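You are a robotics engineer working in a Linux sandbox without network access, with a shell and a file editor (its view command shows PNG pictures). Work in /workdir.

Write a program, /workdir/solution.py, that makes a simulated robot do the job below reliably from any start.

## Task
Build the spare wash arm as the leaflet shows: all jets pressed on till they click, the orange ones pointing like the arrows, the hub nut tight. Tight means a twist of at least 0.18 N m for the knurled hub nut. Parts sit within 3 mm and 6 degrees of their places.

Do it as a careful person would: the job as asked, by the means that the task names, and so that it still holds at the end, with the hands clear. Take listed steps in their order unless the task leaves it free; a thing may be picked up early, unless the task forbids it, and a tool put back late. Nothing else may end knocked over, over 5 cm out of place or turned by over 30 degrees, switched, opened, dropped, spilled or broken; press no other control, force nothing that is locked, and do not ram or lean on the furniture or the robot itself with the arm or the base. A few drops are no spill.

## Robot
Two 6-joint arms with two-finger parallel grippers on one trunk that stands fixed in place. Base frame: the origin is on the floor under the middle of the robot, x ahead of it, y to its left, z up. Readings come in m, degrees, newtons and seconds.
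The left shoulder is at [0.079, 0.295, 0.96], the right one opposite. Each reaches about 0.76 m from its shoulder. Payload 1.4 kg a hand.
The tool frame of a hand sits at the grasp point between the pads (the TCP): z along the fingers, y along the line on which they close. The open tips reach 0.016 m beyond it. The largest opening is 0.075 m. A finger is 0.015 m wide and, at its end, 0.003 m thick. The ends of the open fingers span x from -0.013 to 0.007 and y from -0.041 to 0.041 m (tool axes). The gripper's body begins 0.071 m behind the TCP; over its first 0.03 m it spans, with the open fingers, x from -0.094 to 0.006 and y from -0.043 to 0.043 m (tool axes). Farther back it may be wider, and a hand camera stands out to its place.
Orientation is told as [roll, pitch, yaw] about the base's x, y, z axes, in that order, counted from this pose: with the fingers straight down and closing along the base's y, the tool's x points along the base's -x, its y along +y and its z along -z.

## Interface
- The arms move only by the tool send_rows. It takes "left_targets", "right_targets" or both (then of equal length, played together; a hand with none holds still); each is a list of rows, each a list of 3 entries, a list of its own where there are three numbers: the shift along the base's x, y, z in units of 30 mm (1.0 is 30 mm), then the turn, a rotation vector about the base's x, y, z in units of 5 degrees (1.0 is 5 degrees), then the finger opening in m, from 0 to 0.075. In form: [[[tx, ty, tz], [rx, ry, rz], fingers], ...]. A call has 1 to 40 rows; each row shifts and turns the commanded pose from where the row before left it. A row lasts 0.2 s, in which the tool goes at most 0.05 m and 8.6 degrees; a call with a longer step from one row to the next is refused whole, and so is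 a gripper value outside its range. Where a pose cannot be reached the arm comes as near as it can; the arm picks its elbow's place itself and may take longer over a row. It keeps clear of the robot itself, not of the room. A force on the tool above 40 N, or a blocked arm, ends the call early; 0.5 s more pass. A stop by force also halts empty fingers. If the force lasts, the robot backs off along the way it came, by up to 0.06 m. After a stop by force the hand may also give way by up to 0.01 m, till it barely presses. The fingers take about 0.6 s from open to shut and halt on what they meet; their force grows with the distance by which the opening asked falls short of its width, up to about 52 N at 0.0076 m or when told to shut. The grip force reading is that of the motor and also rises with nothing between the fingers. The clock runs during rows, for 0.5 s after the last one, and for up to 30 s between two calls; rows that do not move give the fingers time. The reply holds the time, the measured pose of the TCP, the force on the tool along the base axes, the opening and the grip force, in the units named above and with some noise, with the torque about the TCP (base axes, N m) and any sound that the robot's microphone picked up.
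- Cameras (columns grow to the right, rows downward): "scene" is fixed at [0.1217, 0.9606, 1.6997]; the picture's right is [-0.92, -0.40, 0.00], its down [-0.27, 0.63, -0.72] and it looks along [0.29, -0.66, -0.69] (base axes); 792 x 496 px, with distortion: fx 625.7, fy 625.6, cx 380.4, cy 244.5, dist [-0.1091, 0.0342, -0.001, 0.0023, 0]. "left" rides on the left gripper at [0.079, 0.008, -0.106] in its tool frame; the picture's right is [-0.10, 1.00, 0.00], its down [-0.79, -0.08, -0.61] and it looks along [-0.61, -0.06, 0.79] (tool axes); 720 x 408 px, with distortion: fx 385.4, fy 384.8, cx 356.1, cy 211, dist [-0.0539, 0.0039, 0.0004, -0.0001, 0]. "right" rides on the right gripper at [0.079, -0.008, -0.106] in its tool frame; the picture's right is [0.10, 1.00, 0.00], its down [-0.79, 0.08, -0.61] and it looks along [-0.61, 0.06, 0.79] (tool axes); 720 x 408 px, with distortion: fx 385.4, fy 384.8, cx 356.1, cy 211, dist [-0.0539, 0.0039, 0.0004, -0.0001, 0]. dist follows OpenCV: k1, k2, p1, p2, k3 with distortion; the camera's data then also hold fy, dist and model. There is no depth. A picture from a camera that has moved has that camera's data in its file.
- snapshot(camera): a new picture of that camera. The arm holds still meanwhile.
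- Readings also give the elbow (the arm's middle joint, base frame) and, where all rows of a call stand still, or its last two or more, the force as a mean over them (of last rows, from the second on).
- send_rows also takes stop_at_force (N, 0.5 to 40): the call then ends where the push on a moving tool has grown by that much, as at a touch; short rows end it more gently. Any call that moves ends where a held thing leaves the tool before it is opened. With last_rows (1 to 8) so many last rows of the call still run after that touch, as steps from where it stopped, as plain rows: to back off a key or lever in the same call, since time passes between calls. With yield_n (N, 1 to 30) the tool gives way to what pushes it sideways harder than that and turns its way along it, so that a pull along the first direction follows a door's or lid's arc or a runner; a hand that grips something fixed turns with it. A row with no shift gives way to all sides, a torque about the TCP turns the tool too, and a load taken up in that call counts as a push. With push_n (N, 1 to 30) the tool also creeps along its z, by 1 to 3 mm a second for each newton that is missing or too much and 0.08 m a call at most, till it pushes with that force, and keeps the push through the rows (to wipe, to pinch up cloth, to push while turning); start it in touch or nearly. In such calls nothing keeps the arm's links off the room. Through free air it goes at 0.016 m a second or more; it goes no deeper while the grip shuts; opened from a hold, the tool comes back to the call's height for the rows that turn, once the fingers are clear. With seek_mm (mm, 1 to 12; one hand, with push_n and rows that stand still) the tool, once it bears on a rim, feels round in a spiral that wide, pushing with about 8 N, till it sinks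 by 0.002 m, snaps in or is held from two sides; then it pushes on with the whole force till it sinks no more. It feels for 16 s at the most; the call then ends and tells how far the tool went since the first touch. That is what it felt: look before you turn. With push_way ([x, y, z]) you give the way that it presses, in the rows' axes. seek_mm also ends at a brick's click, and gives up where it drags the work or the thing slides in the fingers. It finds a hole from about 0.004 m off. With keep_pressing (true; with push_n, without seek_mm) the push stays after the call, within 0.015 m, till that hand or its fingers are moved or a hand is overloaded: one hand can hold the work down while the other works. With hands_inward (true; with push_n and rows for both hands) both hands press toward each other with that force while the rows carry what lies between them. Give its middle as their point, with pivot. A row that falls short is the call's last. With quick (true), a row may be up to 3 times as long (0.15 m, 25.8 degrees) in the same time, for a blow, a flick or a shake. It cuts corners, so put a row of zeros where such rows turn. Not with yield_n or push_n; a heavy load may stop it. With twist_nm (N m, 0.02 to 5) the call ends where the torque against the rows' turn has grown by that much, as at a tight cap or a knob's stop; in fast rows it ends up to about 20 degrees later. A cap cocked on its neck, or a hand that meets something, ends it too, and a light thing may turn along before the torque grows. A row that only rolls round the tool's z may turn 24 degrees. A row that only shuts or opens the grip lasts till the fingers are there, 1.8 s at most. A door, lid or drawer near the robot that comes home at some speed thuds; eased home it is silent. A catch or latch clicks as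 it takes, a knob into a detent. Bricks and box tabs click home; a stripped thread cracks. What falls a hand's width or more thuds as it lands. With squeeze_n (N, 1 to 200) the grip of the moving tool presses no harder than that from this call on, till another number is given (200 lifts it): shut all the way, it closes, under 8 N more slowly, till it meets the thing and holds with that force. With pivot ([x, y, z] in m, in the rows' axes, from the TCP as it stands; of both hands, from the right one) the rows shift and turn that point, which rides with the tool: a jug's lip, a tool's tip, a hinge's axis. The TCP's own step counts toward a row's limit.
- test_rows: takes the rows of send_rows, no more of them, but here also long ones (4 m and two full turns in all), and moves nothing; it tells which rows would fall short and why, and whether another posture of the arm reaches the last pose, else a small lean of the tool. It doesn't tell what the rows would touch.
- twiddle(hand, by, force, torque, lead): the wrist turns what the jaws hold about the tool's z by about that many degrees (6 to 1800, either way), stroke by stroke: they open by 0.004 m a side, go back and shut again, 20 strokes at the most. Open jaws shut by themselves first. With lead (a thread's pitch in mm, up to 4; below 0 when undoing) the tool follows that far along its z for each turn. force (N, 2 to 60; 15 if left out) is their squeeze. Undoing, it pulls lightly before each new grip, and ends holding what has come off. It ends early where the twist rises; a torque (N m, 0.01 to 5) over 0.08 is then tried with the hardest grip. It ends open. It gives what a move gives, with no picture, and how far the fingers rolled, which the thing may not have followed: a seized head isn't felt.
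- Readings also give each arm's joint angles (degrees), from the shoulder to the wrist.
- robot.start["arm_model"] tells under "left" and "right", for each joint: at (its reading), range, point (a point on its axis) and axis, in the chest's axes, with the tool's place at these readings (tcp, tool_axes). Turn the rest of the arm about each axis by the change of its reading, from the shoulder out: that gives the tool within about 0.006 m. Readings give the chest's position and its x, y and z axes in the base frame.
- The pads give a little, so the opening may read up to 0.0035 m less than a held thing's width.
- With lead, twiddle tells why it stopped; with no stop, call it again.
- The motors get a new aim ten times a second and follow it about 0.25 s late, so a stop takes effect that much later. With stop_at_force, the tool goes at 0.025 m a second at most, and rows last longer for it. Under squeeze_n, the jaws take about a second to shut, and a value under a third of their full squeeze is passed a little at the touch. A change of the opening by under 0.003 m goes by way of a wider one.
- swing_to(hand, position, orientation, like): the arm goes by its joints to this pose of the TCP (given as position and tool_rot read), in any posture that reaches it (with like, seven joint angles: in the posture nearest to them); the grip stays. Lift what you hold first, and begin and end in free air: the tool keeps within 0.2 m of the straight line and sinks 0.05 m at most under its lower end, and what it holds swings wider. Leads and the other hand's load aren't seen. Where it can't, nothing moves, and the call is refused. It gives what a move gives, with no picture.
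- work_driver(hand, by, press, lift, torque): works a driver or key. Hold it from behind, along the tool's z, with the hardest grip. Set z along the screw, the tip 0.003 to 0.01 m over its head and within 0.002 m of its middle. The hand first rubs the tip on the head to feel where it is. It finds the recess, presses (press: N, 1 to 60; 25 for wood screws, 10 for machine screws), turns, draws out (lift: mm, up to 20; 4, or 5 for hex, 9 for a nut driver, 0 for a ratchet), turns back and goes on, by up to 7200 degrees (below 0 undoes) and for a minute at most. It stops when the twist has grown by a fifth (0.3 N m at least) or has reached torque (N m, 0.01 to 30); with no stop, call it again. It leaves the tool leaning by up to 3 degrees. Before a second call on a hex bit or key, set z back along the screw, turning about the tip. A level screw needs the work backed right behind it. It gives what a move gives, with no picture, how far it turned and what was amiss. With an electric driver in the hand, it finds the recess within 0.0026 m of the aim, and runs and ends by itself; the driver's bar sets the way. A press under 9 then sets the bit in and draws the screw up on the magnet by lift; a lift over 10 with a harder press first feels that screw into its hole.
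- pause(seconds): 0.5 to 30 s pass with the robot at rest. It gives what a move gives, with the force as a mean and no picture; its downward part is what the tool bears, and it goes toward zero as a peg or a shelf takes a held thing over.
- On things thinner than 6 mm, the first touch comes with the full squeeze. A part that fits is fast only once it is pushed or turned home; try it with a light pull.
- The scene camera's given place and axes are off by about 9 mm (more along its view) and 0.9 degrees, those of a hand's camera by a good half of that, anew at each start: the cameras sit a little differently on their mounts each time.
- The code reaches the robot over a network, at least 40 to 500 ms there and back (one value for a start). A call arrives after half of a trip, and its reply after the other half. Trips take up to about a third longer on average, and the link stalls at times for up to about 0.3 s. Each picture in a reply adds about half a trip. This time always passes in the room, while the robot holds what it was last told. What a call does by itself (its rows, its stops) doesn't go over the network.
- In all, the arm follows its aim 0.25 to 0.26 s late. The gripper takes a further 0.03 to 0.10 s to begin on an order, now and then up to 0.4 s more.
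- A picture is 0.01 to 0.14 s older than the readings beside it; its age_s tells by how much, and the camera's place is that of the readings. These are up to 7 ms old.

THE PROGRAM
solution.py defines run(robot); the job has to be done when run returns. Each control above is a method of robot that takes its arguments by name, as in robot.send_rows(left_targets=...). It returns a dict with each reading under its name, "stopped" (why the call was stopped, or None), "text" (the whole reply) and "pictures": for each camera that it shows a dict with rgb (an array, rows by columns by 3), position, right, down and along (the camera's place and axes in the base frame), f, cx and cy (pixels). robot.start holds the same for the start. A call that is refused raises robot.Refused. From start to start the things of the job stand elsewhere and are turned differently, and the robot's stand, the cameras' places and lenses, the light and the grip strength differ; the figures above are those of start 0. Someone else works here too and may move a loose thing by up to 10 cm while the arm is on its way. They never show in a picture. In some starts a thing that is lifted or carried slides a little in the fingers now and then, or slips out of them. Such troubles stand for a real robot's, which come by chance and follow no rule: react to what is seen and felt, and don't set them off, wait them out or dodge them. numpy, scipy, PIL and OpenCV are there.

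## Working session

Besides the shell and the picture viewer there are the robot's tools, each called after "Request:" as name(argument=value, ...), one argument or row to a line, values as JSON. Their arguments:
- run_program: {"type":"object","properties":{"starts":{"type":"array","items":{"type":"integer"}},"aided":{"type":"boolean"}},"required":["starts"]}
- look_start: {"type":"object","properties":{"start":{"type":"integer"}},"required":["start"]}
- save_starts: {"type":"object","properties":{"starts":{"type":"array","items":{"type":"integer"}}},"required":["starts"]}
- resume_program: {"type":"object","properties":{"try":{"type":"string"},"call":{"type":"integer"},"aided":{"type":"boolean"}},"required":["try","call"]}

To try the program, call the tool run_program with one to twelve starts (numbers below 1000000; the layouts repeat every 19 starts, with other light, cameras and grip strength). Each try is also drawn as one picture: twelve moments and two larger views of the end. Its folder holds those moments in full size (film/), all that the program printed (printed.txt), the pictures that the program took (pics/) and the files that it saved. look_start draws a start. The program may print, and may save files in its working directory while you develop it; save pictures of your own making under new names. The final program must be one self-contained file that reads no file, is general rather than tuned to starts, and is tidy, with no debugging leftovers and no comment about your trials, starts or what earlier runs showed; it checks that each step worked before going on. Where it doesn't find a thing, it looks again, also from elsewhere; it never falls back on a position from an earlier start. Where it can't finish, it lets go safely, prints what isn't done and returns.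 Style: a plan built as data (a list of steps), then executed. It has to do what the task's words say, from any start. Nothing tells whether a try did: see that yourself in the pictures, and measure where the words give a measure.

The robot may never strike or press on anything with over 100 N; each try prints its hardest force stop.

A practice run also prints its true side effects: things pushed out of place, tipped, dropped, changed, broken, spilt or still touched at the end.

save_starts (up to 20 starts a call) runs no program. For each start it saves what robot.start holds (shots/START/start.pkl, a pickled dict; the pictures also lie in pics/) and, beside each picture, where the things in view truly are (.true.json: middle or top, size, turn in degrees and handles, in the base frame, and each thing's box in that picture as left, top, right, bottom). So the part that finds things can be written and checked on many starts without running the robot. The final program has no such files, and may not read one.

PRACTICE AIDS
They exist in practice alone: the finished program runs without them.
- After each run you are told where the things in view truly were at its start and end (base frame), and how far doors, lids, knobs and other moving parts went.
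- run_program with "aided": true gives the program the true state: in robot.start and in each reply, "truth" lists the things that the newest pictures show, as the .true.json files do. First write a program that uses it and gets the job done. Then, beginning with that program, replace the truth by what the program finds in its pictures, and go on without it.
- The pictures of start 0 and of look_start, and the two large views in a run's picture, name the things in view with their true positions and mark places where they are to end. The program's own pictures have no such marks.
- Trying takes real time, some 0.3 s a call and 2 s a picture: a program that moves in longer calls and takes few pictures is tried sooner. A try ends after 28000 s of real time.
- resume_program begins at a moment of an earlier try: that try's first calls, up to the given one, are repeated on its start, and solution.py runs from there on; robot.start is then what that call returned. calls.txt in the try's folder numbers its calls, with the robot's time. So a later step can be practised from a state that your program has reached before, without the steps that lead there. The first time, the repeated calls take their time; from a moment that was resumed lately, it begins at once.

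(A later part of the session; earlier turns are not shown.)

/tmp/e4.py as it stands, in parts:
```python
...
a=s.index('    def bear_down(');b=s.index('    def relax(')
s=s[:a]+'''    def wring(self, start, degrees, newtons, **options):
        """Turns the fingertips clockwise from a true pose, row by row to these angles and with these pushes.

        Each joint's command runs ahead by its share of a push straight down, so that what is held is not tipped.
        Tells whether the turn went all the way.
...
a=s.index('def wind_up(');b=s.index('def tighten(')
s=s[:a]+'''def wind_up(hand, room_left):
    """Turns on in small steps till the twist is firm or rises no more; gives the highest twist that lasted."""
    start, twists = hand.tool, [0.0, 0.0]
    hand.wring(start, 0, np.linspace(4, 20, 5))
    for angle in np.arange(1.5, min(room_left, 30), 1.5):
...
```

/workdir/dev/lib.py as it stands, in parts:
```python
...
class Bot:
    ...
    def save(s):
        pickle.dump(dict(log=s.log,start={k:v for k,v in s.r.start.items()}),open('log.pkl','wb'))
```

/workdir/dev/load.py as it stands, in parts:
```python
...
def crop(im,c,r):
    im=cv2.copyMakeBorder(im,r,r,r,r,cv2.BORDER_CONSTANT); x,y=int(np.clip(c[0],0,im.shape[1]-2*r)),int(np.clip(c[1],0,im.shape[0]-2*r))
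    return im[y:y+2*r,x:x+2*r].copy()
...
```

View /tmp/a.png

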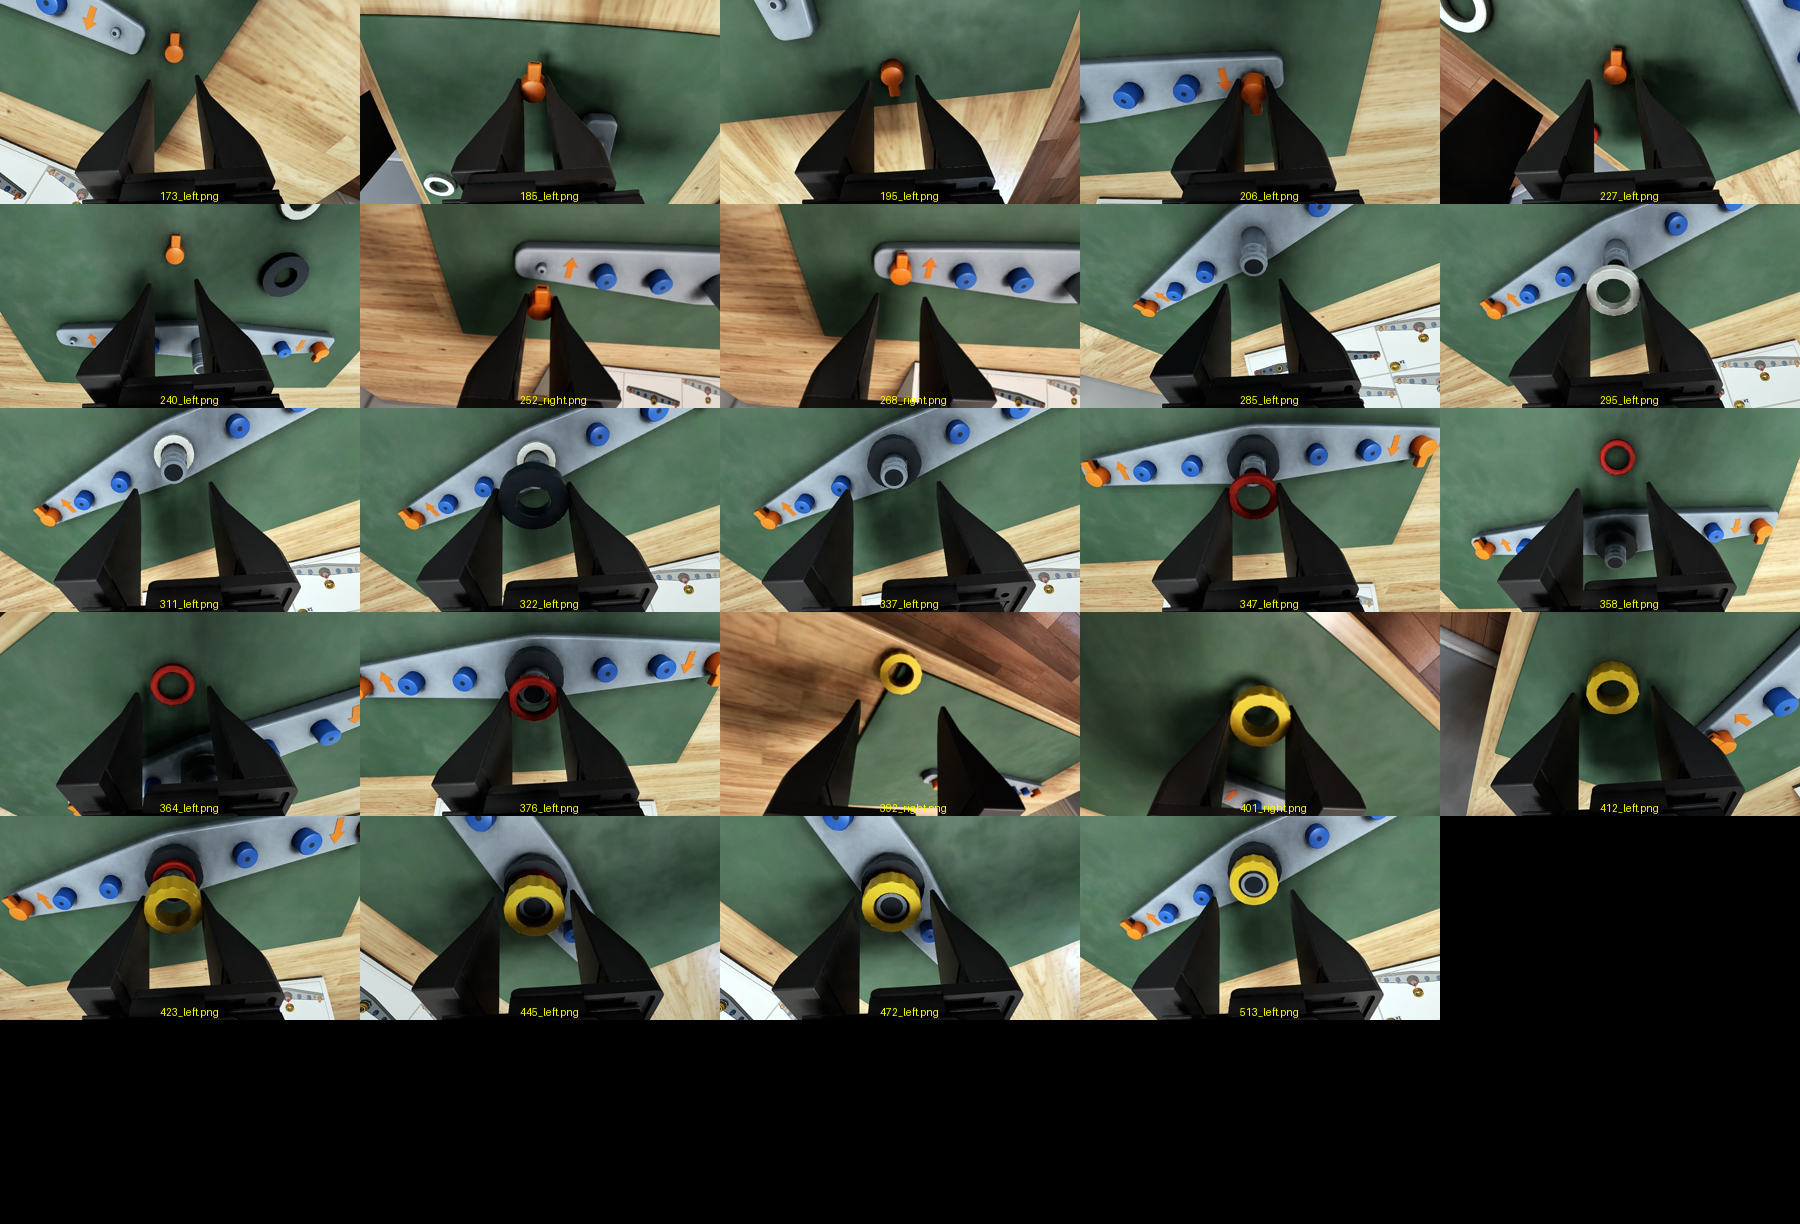

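```bash
cd /workdir; cmp solution.py dev_backup_042/solution_042.py && echo unchanged; head -32 solution.py; grep -nEi "open\(|truth|pickle|imwrite|imread|/workdir|debug|TODO|time\.sleep|trial|earlier run" solution.py; echo ---; grep -n "#" solution.py | grep -v -- "-----" | cut -c1-170
```

```text
unchanged
"""Builds the spare wash arm as its leaflet shows.

The hand cameras match the outlines of the board, the wash arm and the loose parts; a Kalman filter turns those
matches into the true places of both hands. The job itself is a list of steps (make_plan), each of which checks
its own result and is tried again after a trouble.
"""

from collections import namedtuple
from copy import deepcopy
from functools import lru_cache, partial

import cv2
import numpy as np

UP = np.array([0.0, 0.0, 1.0])
DICE = np.random.default_rng(0)


# ---------------------------------------------------------------- poses (4 x 4, metres, radians)

def rot(vector):
    return cv2.Rodrigues(np.asarray(vector, float))[0]


def rot_vector(matrix):
    axis = np.array([matrix[2, 1] - matrix[1, 2], matrix[0, 2] - matrix[2, 0], matrix[1, 0] - matrix[0, 1]]) / 2
    sine, cosine = np.linalg.norm(axis), (np.trace(matrix) - 1) / 2
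    if sine < 1e-9:
        return axis if cosine > 0 else cv2.Rodrigues(np.ascontiguousarray(matrix))[0].ravel()
    return axis / sine * np.arctan2(sine, cosine)


---
100:# Mixes of red, green and blue, and of their logarithms, that are higher on a thing than on whatever lies around it.
108:# How much a contrast of any kind counts too, for things that may be lighter or darker than their surroundings.
280:# A model's place in the camera's axes; how firmly the picture tells it and which way the picture still tugs at it;
281:# the share of its outline that was found, how much outline was in view, and how far it is from where it was expected.
370:# Each kind of loose part: outer radius, height, radius of its bore, rounding of its rims, tone.
382:# The wash arm's own axes: x along it, z up, the origin under its hub.
389:# The board's own axes: x along it, the origin in the middle of its top.
392:TABLE_HEIGHT = 0.75  # a common one; the pictures tell the true height
394:# A finger in the tool's axes, y counted outward from its pad: its outer front edge, its pad's rim, its back and its root.
542:LEAST_FOLD = np.radians(24)  # an elbow straighter than this follows its command badly
729:# A held part: its kind, its place in the tool's axes as last seen, and that place as it was grasped.
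737:    LAST_ROLL = np.radians([0, 0, 0, 0, 0, 2])  # the arm ignores a very small last step of its command, so moves end on this one
740:    STIFFNESS = np.array([80.0, 80, 80, 7, 7, 7])  # N m for each radian that a joint is held back
749:        self.tried = []  # the grasps that have failed since the last one that held
899:# The ranges of log(red / green), log(blue / green) and log(green) within which a colour may be a part's.
1397:# Tool poses, finger openings and costs, for each of YAWS (counted from the part's heading) and each of TILTS.
1399:# A grasp that was chosen, and the tool's axes and the spot at which the part is to be let go.
1433:    lean = np.cross(UP, place[:3, 2]) * bool(kind.bore)  # a thin ring flips over unless the fingers lean with it
1628:# Points to look at, in the board's axes for the right hand: a first round, and one for what that has missed.
1973:# Where to aim beside the seat, in the tool's axes, each time that a centred part has met the rim.
2170:# N m as read: what is aimed at, and what is still above the task's 0.18 with the wrist's own friction taken off.
```

Request:
run_program(
  starts=[81234,143907,265518,333870,420042,481516,555001,690210,734561,820777,905333,987654],
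)

```text
start 81234: the program ran to its end; ended at 761 s after 417 calls; force stops 0; side effects: none; picture: runs/044_start81234/film.png
truly, at the start (base frame, m): drive jet middle [0.428, 0.394, 0.748], turned 179.0 degrees; slip ring middle [0.321, 0.001, 0.752], turned 172.0 degrees; bearing collar middle [0.369, 0.398, 0.746], turned -11.0 degrees; hub seal middle [0.437, 0.156, 0.752], turned 91.0 degrees; round jet middle [0.392, -0.022, 0.756], turned 131.0 degrees; round jet middle [0.372, 0.297, 0.756], turned 87.0 degrees; round jet middle [0.302, -0.119, 0.756], turned 145.0 degrees; round jet middle [0.326, -0.202, 0.756], turned 166.0 degrees; drive jet middle [0.449, 0.03, 0.756], turned -71.0 degrees; knurled hub nut middle [0.361, -0.26, 0.748], turned -71.0 degrees; green work board middle [0.48, 0.05, 0.744], turned -90.0 degrees; spare wash arm middle [0.515, 0.05, 0.778], turned -90.0 degrees
truly, at the end (base frame, m): drive jet middle [0.468, 0.254, 0.772], turned 87.0 degrees; slip ring middle [0.456, 0.079, 0.768], turned -170.0 degrees; bearing collar middle [0.457, 0.08, 0.778], turned -66.0 degrees; hub seal middle [0.457, 0.079, 0.788], turned 105.0 degrees; round jet middle [0.459, 0.145, 0.772], turned -164.0 degrees; round jet middle [0.454, 0.015, 0.772], turned 173.0 degrees; round jet middle [0.452, -0.038, 0.772], turned 166.0 degrees; drive jet middle [0.445, -0.095, 0.772], turned -92.0 degrees; knurled hub nut middle [0.456, 0.08, 0.8], turned -84.0 degrees; spare wash arm middle [0.456, 0.08, 0.778], turned -92.0 degrees; green work board middle [0.48, 0.05, 0.744], turned -90.0 degrees
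look round with the left hand
look round with the right hand
bring the pegs within reach
press on round jet 1
press on round jet 2
press on round jet 3
press on round jet 4
press on drive jet 1
press on drive jet 2
bring the hub within reach
put on the slip ring
put on the bearing collar
put on the hub seal
put on the hub nut
tighten the hub nut
The hub nut holds 0.48 N m.
take the hands away
The wash arm is built.

start 143907: the program ran to its end; ended at 976 s after 519 calls; force stops 0; side effects: none; picture: runs/044_start143907/film.png
truly, at the start (base frame, m): drive jet middle [0.386, 0.209, 0.756], turned -176.0 degrees; slip ring middle [0.369, 0.07, 0.752], turned 112.0 degrees; bearing collar middle [0.491, 0.108, 0.754], turned -83.0 degrees; hub seal middle [0.449, -0.325, 0.752], turned 162.0 degrees; round jet middle [0.534, 0.242, 0.749], turned -177.0 degrees; round jet middle [0.505, -0.097, 0.756], turned -102.0 degrees; round jet middle [0.564, -0.328, 0.756], turned 115.0 degrees; round jet middle [0.473, -0.162, 0.756], turned 88.0 degrees; drive jet middle [0.536, -0.385, 0.748], turned -149.0 degrees; knurled hub nut middle [0.36, -0.321, 0.756], turned 44.0 degrees; green work board middle [0.53, -0.05, 0.744], turned -90.0 degrees; spare wash arm middle [0.565, -0.05, 0.778], turned -90.0 degrees
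truly, at the end (base frame, m): drive jet middle [0.469, 0.083, 0.772], turned 88.0 degrees; slip ring middle [0.463, -0.092, 0.768], turned 83.0 degrees; bearing collar middle [0.463, -0.092, 0.778], turned -110.0 degrees; hub seal middle [0.463, -0.092, 0.788], turned 124.0 degrees; round jet middle [0.463, 0.026, 0.772], turned -106.0 degrees; round jet middle [0.463, -0.027, 0.772], turned -90.0 degrees; round jet middle [0.462, -0.21, 0.772], turned 137.0 degrees; round jet middle [0.462, -0.157, 0.772], turned 89.0 degrees; drive jet middle [0.456, -0.267, 0.772], turned -90.0 degrees; knurled hub nut middle [0.463, -0.092, 0.8], turned 32.0 degrees; spare wash arm middle [0.463, -0.092, 0.778], turned -90.0 degrees
look round with the left hand
look round with the right hand
bring the pegs within reach
press on round jet 1
  the round jet does not lie as noted
press on round jet 2
press on round jet 3
press on round jet 4
press on drive jet 1
press on drive jet 2
bring the hub within reach
put on the slip ring
put on the bearing collar
put on the hub seal
  the hub seal sits badly in the fingers
put on the hub nut
  the hub nut does not lie as noted
tighten the hub nut
The hub nut holds 0.49 N m.
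take the hands away
The wash arm is built.

start 265518: the program ran to its end; ended at 975 s after 496 calls; force stops 0; side effects: none; picture: runs/044_start265518/film.png
truly, at the start (base frame, m): drive jet middle [0.469, 0.274, 0.756], turned -180.0 degrees; slip ring middle [0.488, 0.094, 0.752], turned -81.0 degrees; bearing collar middle [0.361, -0.226, 0.754], turned -178.0 degrees; hub seal middle [0.43, -0.335, 0.744], turned -78.0 degrees; round jet middle [0.359, -0.028, 0.756], turned -89.0 degrees; round jet middle [0.432, 0.255, 0.756], turned -4.0 degrees; round jet middle [0.528, -0.265, 0.756], turned -101.0 degrees; round jet middle [0.469, -0.099, 0.756], turned 162.0 degrees; drive jet middle [0.552, -0.309, 0.748], turned 96.0 degrees; knurled hub nut middle [0.489, -0.017, 0.756], turned 93.0 degrees; green work board middle [0.53, 0.0, 0.744], turned -90.0 degrees; spare wash arm middle [0.565, 0.0, 0.778], turned -90.0 degrees
truly, at the end (base frame, m): drive jet middle [0.473, 0.232, 0.772], turned 87.0 degrees; slip ring middle [0.463, 0.057, 0.768], turned -105.0 degrees; bearing collar middle [0.463, 0.057, 0.778], turned -155.0 degrees; hub seal middle [0.463, 0.057, 0.788], turned -44.0 degrees; round jet middle [0.465, 0.122, 0.772], turned -59.0 degrees; round jet middle [0.466, 0.175, 0.772], turned -14.0 degrees; round jet middle [0.46, -0.061, 0.772], turned -88.0 degrees; round jet middle [0.461, -0.008, 0.772], turned 150.0 degrees; drive jet middle [0.453, -0.118, 0.772], turned -90.0 degrees; knurled hub nut middle [0.463, 0.057, 0.8], turned 81.0 degrees; spare wash arm middle [0.463, 0.057, 0.778], turned -91.0 degrees
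look round with the left hand
look round with the right hand
bring the pegs within reach
press on round jet 1
press on round jet 2
press on round jet 3
press on round jet 4
press on drive jet 1
press on drive jet 2
bring the hub within reach
put on the slip ring
put on the bearing collar
put on the hub seal
  the hub seal does not lie as noted
put on the hub nut
tighten the hub nut
The hub nut holds 0.45 N m.
take the hands away
The wash arm is built.

start 333870: the program ran to its end; ended at 1069 s after 536 calls; force stops 0; side effects: none; picture: runs/044_start333870/film.png
truly, at the start (base frame, m): drive jet middle [0.413, 0.227, 0.756], turned 71.0 degrees; slip ring middle [0.467, 0.116, 0.752], turned 89.0 degrees; bearing collar middle [0.527, 0.288, 0.752], turned -36.0 degrees; hub seal middle [0.444, 0.042, 0.752], turned -93.0 degrees; round jet middle [0.461, 0.266, 0.756], turned -100.0 degrees; round jet middle [0.388, 0.03, 0.751], turned -50.0 degrees; round jet middle [0.416, -0.331, 0.748], turned -54.0 degrees; round jet middle [0.423, -0.231, 0.756], turned -164.0 degrees; drive jet middle [0.514, -0.122, 0.756], turned 122.0 degrees; knurled hub nut middle [0.526, 0.061, 0.756], turned 1.0 degrees; green work board middle [0.58, 0.0, 0.744], turned -90.0 degrees; spare wash arm middle [0.615, 0.0, 0.778], turned -90.0 degrees
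truly, at the end (base frame, m): drive jet middle [0.495, 0.009, 0.772], turned 90.0 degrees; slip ring middle [0.493, -0.166, 0.768], turned 51.0 degrees; bearing collar middle [0.493, -0.166, 0.778], turned -151.0 degrees; hub seal middle [0.493, -0.166, 0.788], turned -82.0 degrees; round jet middle [0.491, -0.048, 0.772], turned -107.0 degrees; round jet middle [0.492, -0.101, 0.772], turned -98.0 degrees; round jet middle [0.495, -0.284, 0.772], turned -32.0 degrees; round jet middle [0.494, -0.231, 0.772], turned -149.0 degrees; drive jet middle [0.49, -0.341, 0.772], turned -89.0 degrees; knurled hub nut middle [0.493, -0.166, 0.8], turned -49.0 degrees; spare wash arm middle [0.493, -0.166, 0.778], turned -89.0 degrees
look round with the left hand
look round with the right hand
bring the pegs within reach
press on round jet 1
press on round jet 2
press on round jet 3
press on round jet 4
press on drive jet 1
press on drive jet 2
bring the hub within reach
put on the slip ring
  the slip ring was not made out in the fingers
put on the bearing collar
put on the hub seal
put on the hub nut
tighten the hub nut
The hub nut holds 0.43 N m.
take the hands away
The wash arm is built.

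start 420042: the program ran to its end; ended at 791 s after 403 calls; force stops 0; side effects: none; picture: runs/044_start420042/film.png
truly, at the start (base frame, m): drive jet middle [0.428, 0.394, 0.748], turned 179.0 degrees; slip ring middle [0.321, 0.001, 0.752], turned 172.0 degrees; bearing collar middle [0.369, 0.398, 0.746], turned -11.0 degrees; hub seal middle [0.437, 0.156, 0.752], turned 91.0 degrees; round jet middle [0.392, -0.022, 0.756], turned 131.0 degrees; round jet middle [0.372, 0.297, 0.756], turned 87.0 degrees; round jet middle [0.302, -0.119, 0.756], turned 145.0 degrees; round jet middle [0.326, -0.202, 0.756], turned 166.0 degrees; drive jet middle [0.449, 0.03, 0.756], turned -71.0 degrees; knurled hub nut middle [0.361, -0.26, 0.748], turned -71.0 degrees; green work board middle [0.48, 0.05, 0.744], turned -90.0 degrees; spare wash arm middle [0.515, 0.05, 0.778], turned -90.0 degrees
truly, at the end (base frame, m): drive jet middle [0.469, 0.254, 0.772], turned 90.0 degrees; slip ring middle [0.465, 0.079, 0.768], turned -168.0 degrees; bearing collar middle [0.465, 0.079, 0.778], turned -64.0 degrees; hub seal middle [0.465, 0.079, 0.788], turned 98.0 degrees; round jet middle [0.465, 0.144, 0.772], turned -164.0 degrees; round jet middle [0.464, 0.197, 0.772], turned 68.0 degrees; round jet middle [0.465, 0.014, 0.772], turned 174.0 degrees; round jet middle [0.466, -0.039, 0.772], turned 168.0 degrees; drive jet middle [0.461, -0.096, 0.772], turned -89.0 degrees; knurled hub nut middle [0.465, 0.079, 0.8], turned -83.0 degrees; spare wash arm middle [0.465, 0.079, 0.778], turned -90.0 degrees; green work board middle [0.48, 0.05, 0.744], turned -90.0 degrees
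look round with the left hand
look round with the right hand
bring the pegs within reach
press on round jet 1
press on round jet 2
press on round jet 3
press on round jet 4
press on drive jet 1
press on drive jet 2
  the drive jet does not lie as noted
bring the hub within reach
put on the slip ring
put on the bearing collar
put on the hub seal
put on the hub nut
tighten the hub nut
The hub nut holds 0.44 N m.
take the hands away
The wash arm is built.

start 481516: the program ran to its end; ended at 879 s after 447 calls; force stops 0; side effects: none; picture: runs/044_start481516/film.png
truly, at the start (base frame, m): drive jet middle [0.509, 0.054, 0.756], turned -178.0 degrees; slip ring middle [0.356, 0.127, 0.752], turned -10.0 degrees; bearing collar middle [0.429, -0.03, 0.754], turned 135.0 degrees; hub seal middle [0.537, -0.329, 0.752], turned 151.0 degrees; round jet middle [0.449, 0.184, 0.756], turned -11.0 degrees; round jet middle [0.408, 0.152, 0.756], turned -54.0 degrees; round jet middle [0.376, -0.382, 0.748], turned -92.0 degrees; round jet middle [0.431, -0.202, 0.756], turned 54.0 degrees; drive jet middle [0.382, -0.207, 0.756], turned 147.0 degrees; knurled hub nut middle [0.363, -0.114, 0.756], turned -69.0 degrees; green work board middle [0.53, -0.05, 0.744], turned -90.0 degrees; spare wash arm middle [0.565, -0.05, 0.778], turned -90.0 degrees
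truly, at the end (base frame, m): drive jet middle [0.461, 0.075, 0.772], turned 89.0 degrees; slip ring middle [0.455, -0.1, 0.768], turned -41.0 degrees; bearing collar middle [0.454, -0.1, 0.778], turned 112.0 degrees; hub seal middle [0.455, -0.1, 0.788], turned 147.0 degrees; round jet middle [0.456, 0.019, 0.772], turned -6.0 degrees; round jet middle [0.455, -0.034, 0.772], turned -63.0 degrees; round jet middle [0.454, -0.217, 0.772], turned -70.0 degrees; round jet middle [0.455, -0.164, 0.772], turned 55.0 degrees; drive jet middle [0.449, -0.274, 0.772], turned -91.0 degrees; knurled hub nut middle [0.455, -0.099, 0.8], turned -79.0 degrees; spare wash arm middle [0.455, -0.099, 0.778], turned -90.0 degrees
look round with the left hand
look round with the right hand
bring the pegs within reach
press on round jet 1
press on round jet 2
press on round jet 3
press on round jet 4
press on drive jet 1
press on drive jet 2
bring the hub within reach
put on the slip ring
put on the bearing collar
put on the hub seal
put on the hub nut
tighten the hub nut
The hub nut holds 0.45 N m.
take the hands away
The wash arm is built.

start 555001: the program ran to its end; ended at 984 s after 560 calls; force stops 0; side effects: none; picture: runs/044_start555001/film.png
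truly, at the start (base frame, m): drive jet middle [0.479, 0.044, 0.756], turned -59.0 degrees; slip ring middle [0.639, 0.233, 0.751], turned -81.0 degrees; bearing collar middle [0.465, -0.035, 0.754], turned 16.0 degrees; hub seal middle [0.65, -0.294, 0.752], turned -148.0 degrees; round jet middle [0.463, 0.202, 0.756], turned -129.0 degrees; round jet middle [0.545, 0.195, 0.756], turned 26.0 degrees; round jet middle [0.603, 0.032, 0.756], turned -97.0 degrees; round jet middle [0.455, -0.108, 0.756], turned 120.0 degrees; drive jet middle [0.51, -0.294, 0.756], turned 145.0 degrees; knurled hub nut middle [0.582, -0.252, 0.756], turned 135.0 degrees
truly, at the end (base frame, m): drive jet middle [0.485, 0.029, 0.772], turned 90.0 degrees; slip ring middle [0.481, -0.146, 0.768], turned 174.0 degrees; bearing collar middle [0.481, -0.146, 0.778], turned -44.0 degrees; hub seal middle [0.481, -0.146, 0.788], turned -128.0 degrees; round jet middle [0.48, -0.028, 0.772], turned -125.0 degrees; round jet middle [0.481, -0.081, 0.772], turned 9.0 degrees; round jet middle [0.482, -0.211, 0.772], turned -116.0 degrees; round jet middle [0.483, -0.264, 0.772], turned 114.0 degrees; drive jet middle [0.478, -0.321, 0.772], turned -89.0 degrees; knurled hub nut middle [0.481, -0.146, 0.8], turned 126.0 degrees; spare wash arm middle [0.481, -0.146, 0.778], turned -89.0 degrees
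look round with the left hand
look round with the right hand
bring the pegs within reach
press on round jet 1
press on round jet 2
press on round jet 3
  the round jet did not click
press on round jet 4
press on drive jet 1
press on drive jet 2
bring the hub within reach
put on the slip ring
put on the bearing collar
put on the hub seal
put on the hub nut
tighten the hub nut
The hub nut holds 0.43 N m.
take the hands away
The wash arm is built.

start 690210: the program ran to its end; ended at 1046 s after 555 calls; force stops 0; side effects: none; picture: runs/044_start690210/film.png
truly, at the start (base frame, m): drive jet middle [0.636, 0.241, 0.756], turned -133.0 degrees; slip ring middle [0.541, 0.352, 0.744], turned 159.0 degrees; bearing collar middle [0.473, 0.069, 0.754], turned -9.0 degrees; hub seal middle [0.511, 0.184, 0.752], turned 127.0 degrees; round jet middle [0.476, 0.132, 0.756], turned 84.0 degrees; round jet middle [0.589, 0.298, 0.748], turned -60.0 degrees; round jet middle [0.555, 0.057, 0.756], turned -148.0 degrees; round jet middle [0.457, 0.005, 0.756], turned -52.0 degrees; drive jet middle [0.466, -0.194, 0.756], turned 86.0 degrees; knurled hub nut middle [0.589, -0.286, 0.754], turned 165.0 degrees; green work board middle [0.63, 0.0, 0.744], turned -90.0 degrees; spare wash arm middle [0.665, 0.0, 0.778], turned -90.0 degrees
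truly, at the end (base frame, m): drive jet middle [0.489, 0.048, 0.772], turned 89.0 degrees; slip ring middle [0.485, -0.127, 0.768], turned 88.0 degrees; bearing collar middle [0.485, -0.127, 0.778], turned -31.0 degrees; hub seal middle [0.485, -0.127, 0.788], turned 84.0 degrees; round jet middle [0.485, -0.192, 0.772], turned 57.0 degrees; round jet middle [0.484, -0.009, 0.772], turned -49.0 degrees; round jet middle [0.485, -0.062, 0.772], turned -146.0 degrees; round jet middle [0.485, -0.245, 0.772], turned -72.0 degrees; drive jet middle [0.481, -0.302, 0.772], turned -90.0 degrees; knurled hub nut middle [0.485, -0.127, 0.8], turned -118.0 degrees; spare wash arm middle [0.485, -0.127, 0.778], turned -90.0 degrees
look round with the left hand
look round with the right hand
bring the pegs within reach
press on round jet 1
press on round jet 2
press on round jet 3
press on round jet 4
press on drive jet 1
  the fingers did not get down to the drive jet
press on drive jet 2
bring the hub within reach
put on the slip ring
put on the bearing collar
put on the hub seal
put on the hub nut
tighten the hub nut
The hub nut holds 0.46 N m.
take the hands away
The wash arm is built.

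start 734561: the program ran to its end; ended at 1021 s after 500 calls; force stops 0; side effects: none; picture: runs/044_start734561/film.png
truly, at the start (base frame, m): drive jet middle [0.413, 0.227, 0.756], turned 71.0 degrees; slip ring middle [0.467, 0.116, 0.752], turned 89.0 degrees; bearing collar middle [0.527, 0.288, 0.752], turned -36.0 degrees; hub seal middle [0.444, 0.042, 0.752], turned -93.0 degrees; round jet middle [0.461, 0.266, 0.756], turned -100.0 degrees; round jet middle [0.388, 0.031, 0.751], turned -50.0 degrees; round jet middle [0.416, -0.331, 0.748], turned -54.0 degrees; round jet middle [0.423, -0.231, 0.756], turned -164.0 degrees; drive jet middle [0.515, -0.122, 0.756], turned 122.0 degrees; knurled hub nut middle [0.526, 0.061, 0.756], turned 1.0 degrees; green work board middle [0.58, 0.0, 0.744], turned -90.0 degrees; spare wash arm middle [0.615, 0.0, 0.778], turned -90.0 degrees
truly, at the end (base frame, m): drive jet middle [0.494, 0.011, 0.772], turned 89.0 degrees; slip ring middle [0.492, -0.164, 0.768], turned 61.0 degrees; bearing collar middle [0.492, -0.164, 0.778], turned -153.0 degrees; hub seal middle [0.492, -0.164, 0.788], turned -86.0 degrees; round jet middle [0.49, -0.046, 0.772], turned -118.0 degrees; round jet middle [0.491, -0.099, 0.772], turned -99.0 degrees; round jet middle [0.495, -0.282, 0.772], turned -42.0 degrees; round jet middle [0.494, -0.229, 0.772], turned -148.0 degrees; drive jet middle [0.491, -0.339, 0.772], turned -88.0 degrees; knurled hub nut middle [0.492, -0.164, 0.8], turned -97.0 degrees; spare wash arm middle [0.492, -0.164, 0.778], turned -89.0 degrees
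look round with the left hand
look round with the right hand
bring the pegs within reach
press on round jet 1
press on round jet 2
press on round jet 3
press on round jet 4
press on drive jet 1
press on drive jet 2
bring the hub within reach
put on the slip ring
put on the bearing collar
put on the hub seal
put on the hub nut
  the hub nut slipped out of the fingers
tighten the hub nut
The hub nut holds 0.48 N m.
take the hands away
The wash arm is built.

start 820777: the program ran to its end; ended at 712 s after 388 calls; force stops 0; side effects: none; picture: runs/044_start820777/film.png
truly, at the start (base frame, m): drive jet middle [0.5, 0.241, 0.756], turned 151.0 degrees; slip ring middle [0.334, 0.037, 0.752], turned -163.0 degrees; bearing collar middle [0.421, -0.102, 0.754], turned -49.0 degrees; hub seal middle [0.34, -0.052, 0.752], turned -113.0 degrees; round jet middle [0.434, -0.015, 0.756], turned 166.0 degrees; round jet middle [0.302, 0.265, 0.756], turned 33.0 degrees; round jet middle [0.388, -0.262, 0.756], turned 119.0 degrees; round jet middle [0.433, -0.303, 0.749], turned 178.0 degrees; drive jet middle [0.48, -0.358, 0.748], turned 167.0 degrees; knurled hub nut middle [0.319, -0.124, 0.756], turned 104.0 degrees; green work board middle [0.48, 0.0, 0.744], turned -90.0 degrees; spare wash arm middle [0.515, 0.0, 0.778], turned -90.0 degrees
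truly, at the end (base frame, m): drive jet middle [0.489, 0.281, 0.772], turned 88.0 degrees; slip ring middle [0.481, 0.106, 0.768], turned -145.0 degrees; bearing collar middle [0.481, 0.106, 0.778], turned -41.0 degrees; hub seal middle [0.481, 0.106, 0.788], turned -116.0 degrees; round jet middle [0.482, 0.171, 0.772], turned 176.0 degrees; round jet middle [0.483, 0.224, 0.772], turned 55.0 degrees; round jet middle [0.48, 0.041, 0.772], turned 138.0 degrees; round jet middle [0.479, -0.012, 0.772], turned -53.0 degrees; drive jet middle [0.472, -0.069, 0.772], turned -91.0 degrees; knurled hub nut middle [0.481, 0.106, 0.8], turned 122.0 degrees; spare wash arm middle [0.481, 0.106, 0.778], turned -91.0 degrees
look round with the left hand
look round with the right hand
bring the pegs within reach
press on round jet 1
press on round jet 2
press on round jet 3
press on round jet 4
press on drive jet 1
press on drive jet 2
bring the hub within reach
put on the slip ring
put on the bearing collar
put on the hub seal
put on the hub nut
tighten the hub nut
The hub nut holds 0.55 N m.
take the hands away
The wash arm is built.

start 905333: the program ran to its end; ended at 990 s after 495 calls; force stops 0; side effects: none; picture: runs/044_start905333/film.png
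truly, at the start (base frame, m): drive jet middle [0.413, 0.227, 0.756], turned 71.0 degrees; slip ring middle [0.467, 0.116, 0.752], turned 89.0 degrees; bearing collar middle [0.527, 0.288, 0.752], turned -36.0 degrees; hub seal middle [0.444, 0.042, 0.752], turned -93.0 degrees; round jet middle [0.461, 0.266, 0.756], turned -100.0 degrees; round jet middle [0.388, 0.031, 0.751], turned -50.0 degrees; round jet middle [0.416, -0.331, 0.748], turned -54.0 degrees; round jet middle [0.423, -0.231, 0.756], turned -164.0 degrees; drive jet middle [0.515, -0.122, 0.756], turned 122.0 degrees; knurled hub nut middle [0.526, 0.061, 0.756], turned 1.0 degrees; green work board middle [0.58, 0.0, 0.744], turned -90.0 degrees; spare wash arm middle [0.615, 0.0, 0.778], turned -90.0 degrees
truly, at the end (base frame, m): drive jet middle [0.498, 0.008, 0.772], turned 90.0 degrees; slip ring middle [0.496, -0.167, 0.768], turned 60.0 degrees; bearing collar middle [0.496, -0.167, 0.778], turned -154.0 degrees; hub seal middle [0.496, -0.168, 0.788], turned -85.0 degrees; round jet middle [0.494, -0.049, 0.772], turned -120.0 degrees; round jet middle [0.495, -0.102, 0.772], turned -100.0 degrees; round jet middle [0.497, -0.285, 0.772], turned -43.0 degrees; round jet middle [0.496, -0.232, 0.772], turned -149.0 degrees; drive jet middle [0.493, -0.343, 0.772], turned -88.0 degrees; knurled hub nut middle [0.495, -0.167, 0.8], turned -37.0 degrees; spare wash arm middle [0.495, -0.167, 0.778], turned -89.0 degrees
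look round with the left hand
look round with the right hand
bring the pegs within reach
  the hub nut does not lie as noted
press on round jet 1
press on round jet 2
press on round jet 3
press on round jet 4
press on drive jet 1
press on drive jet 2
bring the hub within reach
put on the slip ring
put on the bearing collar
put on the hub seal
put on the hub nut
tighten the hub nut
The hub nut holds 0.46 N m.
take the hands away
The wash arm is built.

start 987654: the program ran to its end; ended at 837 s after 423 calls; force stops 0; side effects: none; picture: runs/044_start987654/film.png
truly, at the start (base frame, m): drive jet middle [0.501, 0.241, 0.756], turned 151.0 degrees; slip ring middle [0.334, 0.037, 0.752], turned -163.0 degrees; bearing collar middle [0.421, -0.102, 0.754], turned -49.0 degrees; hub seal middle [0.34, -0.052, 0.752], turned -114.0 degrees; round jet middle [0.434, -0.015, 0.756], turned 166.0 degrees; round jet middle [0.302, 0.265, 0.756], turned 33.0 degrees; round jet middle [0.388, -0.262, 0.756], turned 119.0 degrees; round jet middle [0.433, -0.303, 0.749], turned 178.0 degrees; drive jet middle [0.479, -0.358, 0.748], turned 167.0 degrees; knurled hub nut middle [0.319, -0.124, 0.756], turned 104.0 degrees; green work board middle [0.48, 0.0, 0.744], turned -90.0 degrees; spare wash arm middle [0.515, 0.0, 0.778], turned -90.0 degrees
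truly, at the end (base frame, m): drive jet middle [0.486, 0.281, 0.772], turned 88.0 degrees; slip ring middle [0.479, 0.106, 0.768], turned -145.0 degrees; bearing collar middle [0.479, 0.106, 0.778], turned -71.0 degrees; hub seal middle [0.479, 0.106, 0.788], turned -117.0 degrees; round jet middle [0.48, 0.171, 0.772], turned 174.0 degrees; round jet middle [0.48, 0.224, 0.772], turned 54.0 degrees; round jet middle [0.478, 0.041, 0.772], turned 134.0 degrees; round jet middle [0.478, -0.012, 0.772], turned -58.0 degrees; drive jet middle [0.472, -0.069, 0.772], turned -90.0 degrees; knurled hub nut middle [0.479, 0.106, 0.8], turned 122.0 degrees; spare wash arm middle [0.479, 0.106, 0.778], turned -91.0 degrees
look round with the left hand
look round with the right hand
bring the pegs within reach
press on round jet 1
press on round jet 2
press on round jet 3
press on round jet 4
press on drive jet 1
press on drive jet 2
bring the hub within reach
put on the slip ring
put on the bearing collar
put on the hub seal
put on the hub nut
tighten the hub nut
The hub nut holds 0.46 N m.
take the hands away
The wash arm is built.
```

```bash
cd /workdir; python - <<'E'
from PIL import Image,ImageDraw
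import glob,os
def pics(d): return sorted(glob.glob(d+'/pics/*.png'),key=lambda f:int(os.path.basename(f).split('_')[0]))
W=Image.new('RGB',(620*3,260*4))
for i,d in enumerate(sorted(glob.glob('runs/044_*'))):
    im=Image.open(pics(d)[-1]).crop((0,0,720,302)).resize((620,260));ImageDraw.Draw(im).text((280,240),d.split('start')[1],fill=(255,255,0))
    W.paste(im,((i%3)*620,(i//3)*260))
W.save('/tmp/m044.png')
Image.open('runs/044_start81234/film.png').crop((0,600,1280,1000)).save('/tmp/a.png')
E
cmp solution.py runs/044_start987654/solution.py && echo "final file = tested file"
```

```text
final file = tested file
```

View /tmp/m044.png

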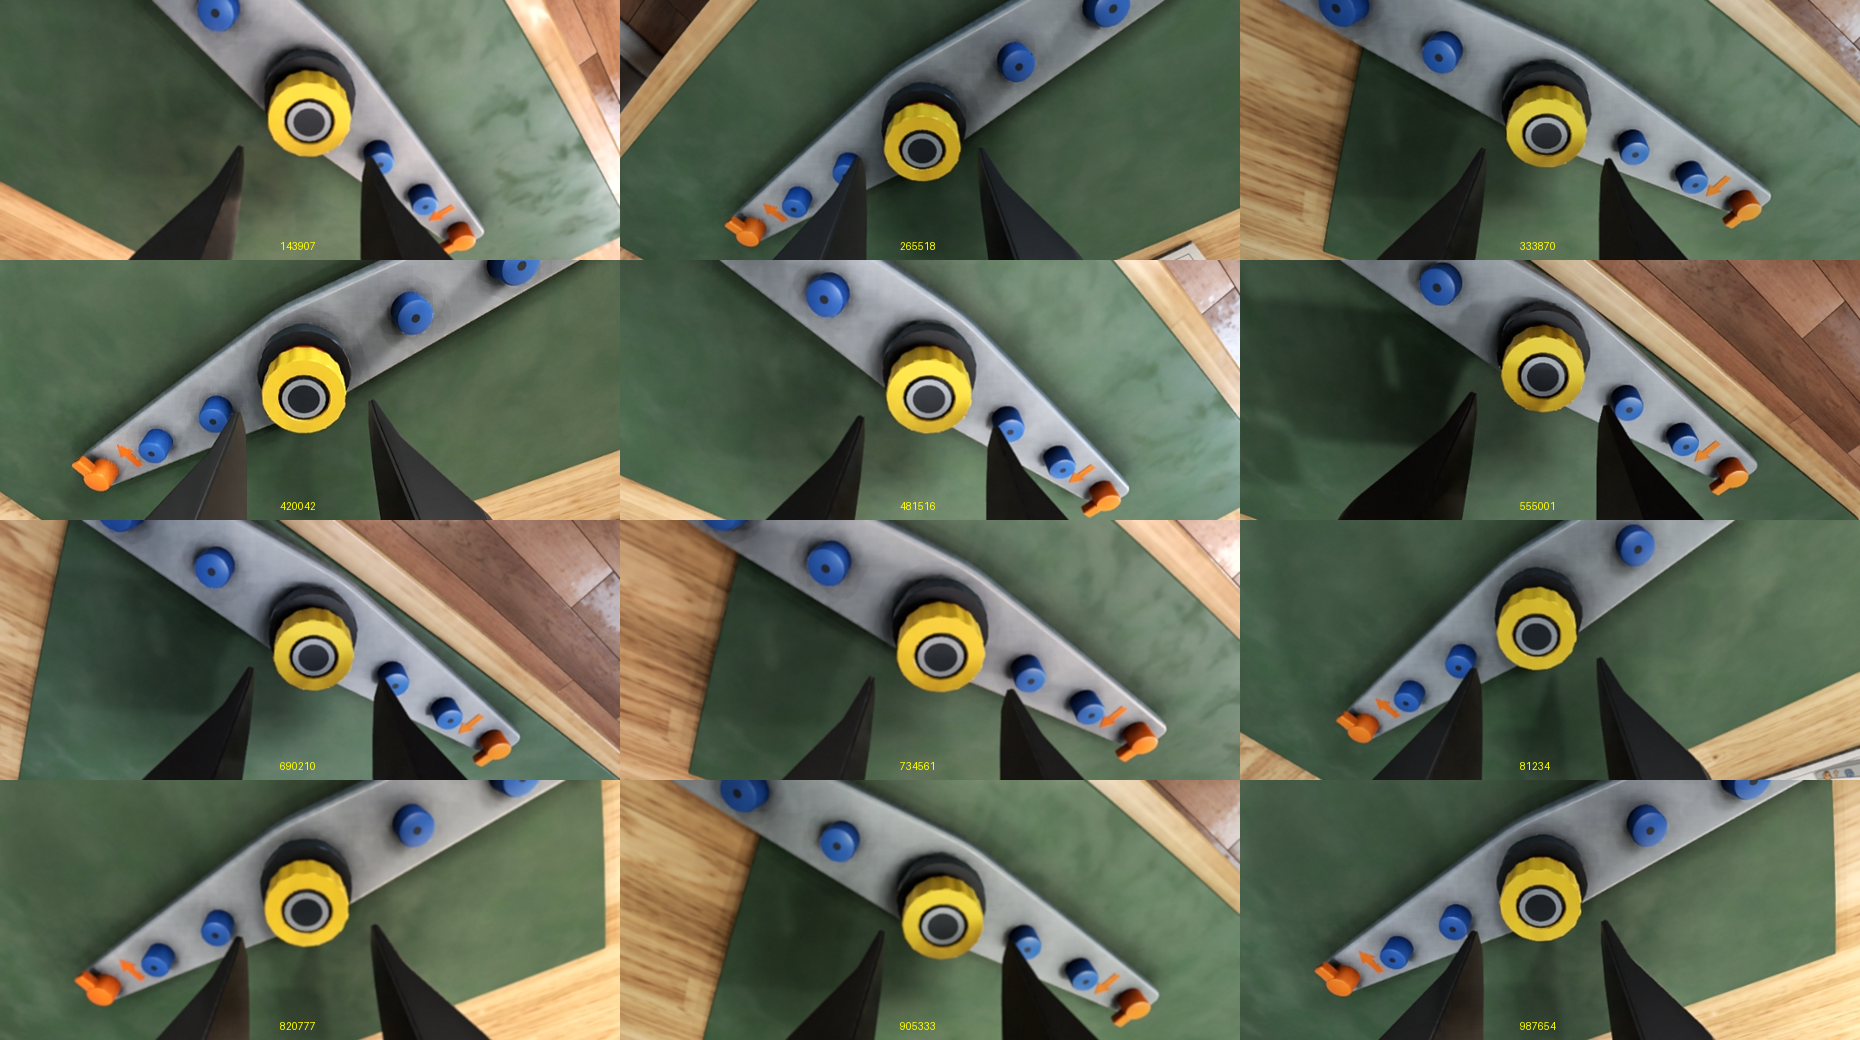

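View /tmp/a.png

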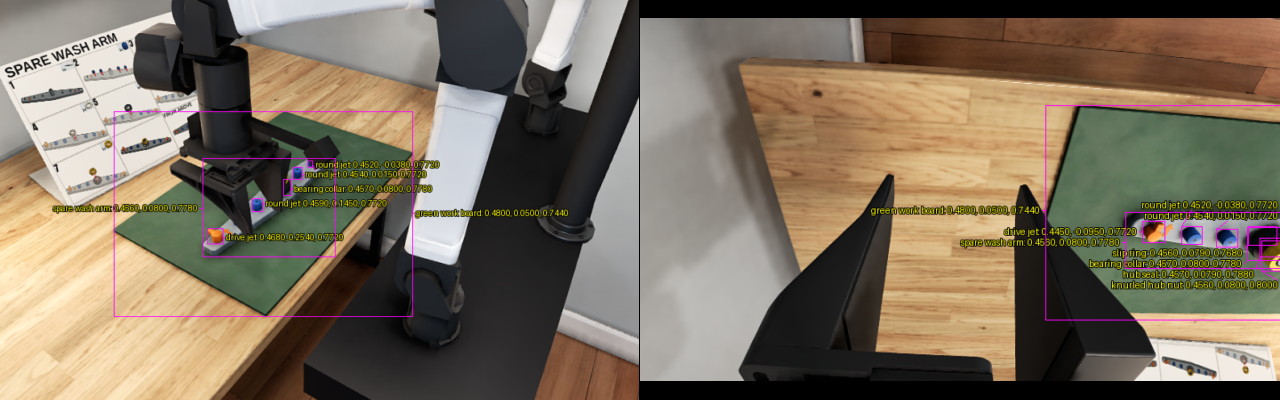

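```bash
cd /workdir; python - <<'E'
from PIL import Image,ImageDraw
import glob,os
F=sorted(glob.glob('runs/044_start81234/pics/*.png'),key=lambda f:int(os.path.basename(f).split('_')[0]))
S=F[-42:-6:3]
W=Image.new('RGB',(360*4,204*3))
for i,f in enumerate(S):
    im=Image.open(f).resize((360,204));ImageDraw.Draw(im).text((160,190),os.path.basename(f),fill=(255,255,0));W.paste(im,((i%4)*360,(i//4)*204))
W.save('/tmp/a.png')
E
cat runs/04[234]_*/printed.txt | grep "^  " | sed -E 's/(round jet|drive jet|slip ring|bearing collar|hub seal|hub nut)/X/' | sort | uniq -c; cat runs/04[234]_*/printed.txt | grep -c "is built"; cat runs/04[234]_*/printed.txt | grep holds | sort | sed -n '1p;$p'
```

```text
      1   the X did not click
     16   the X does not lie as noted
      3   the X sits badly in the fingers
      3   the X slipped out of the fingers
      1   the X was not made out in the fingers
      2   the fingers did not get down to the X
36
The hub nut holds 0.43 N m.
The hub nut holds 0.55 N m.
```

View /tmp/a.png

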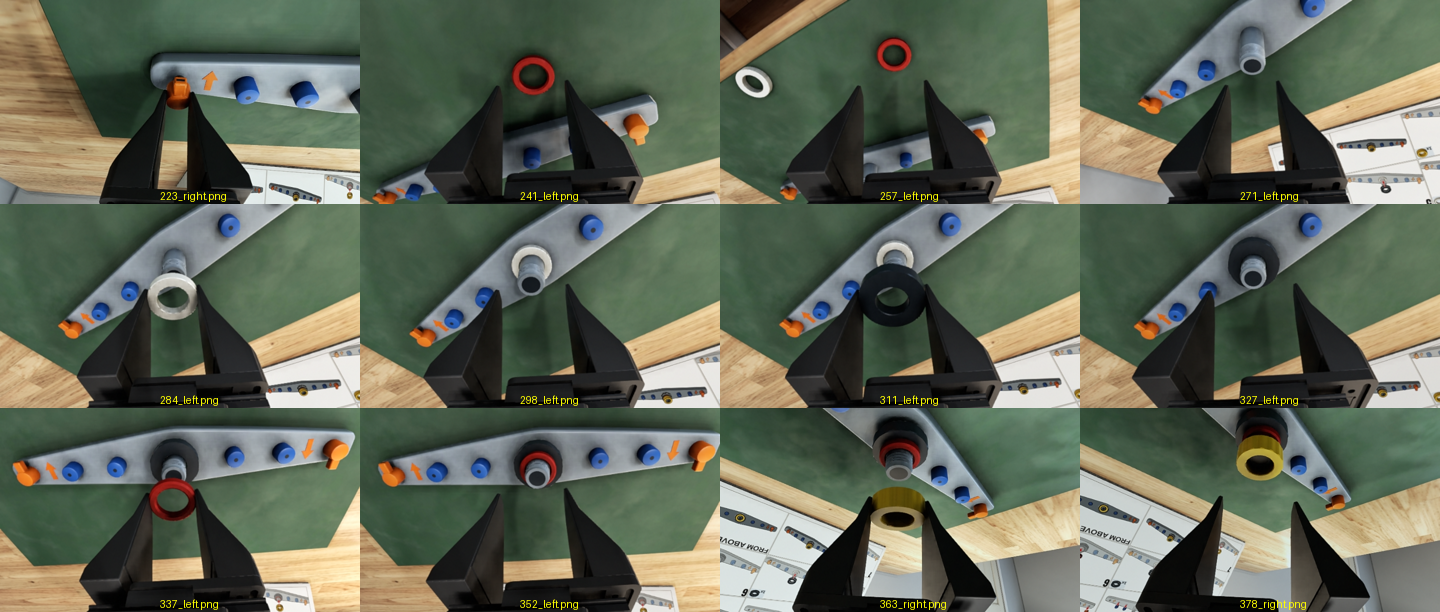

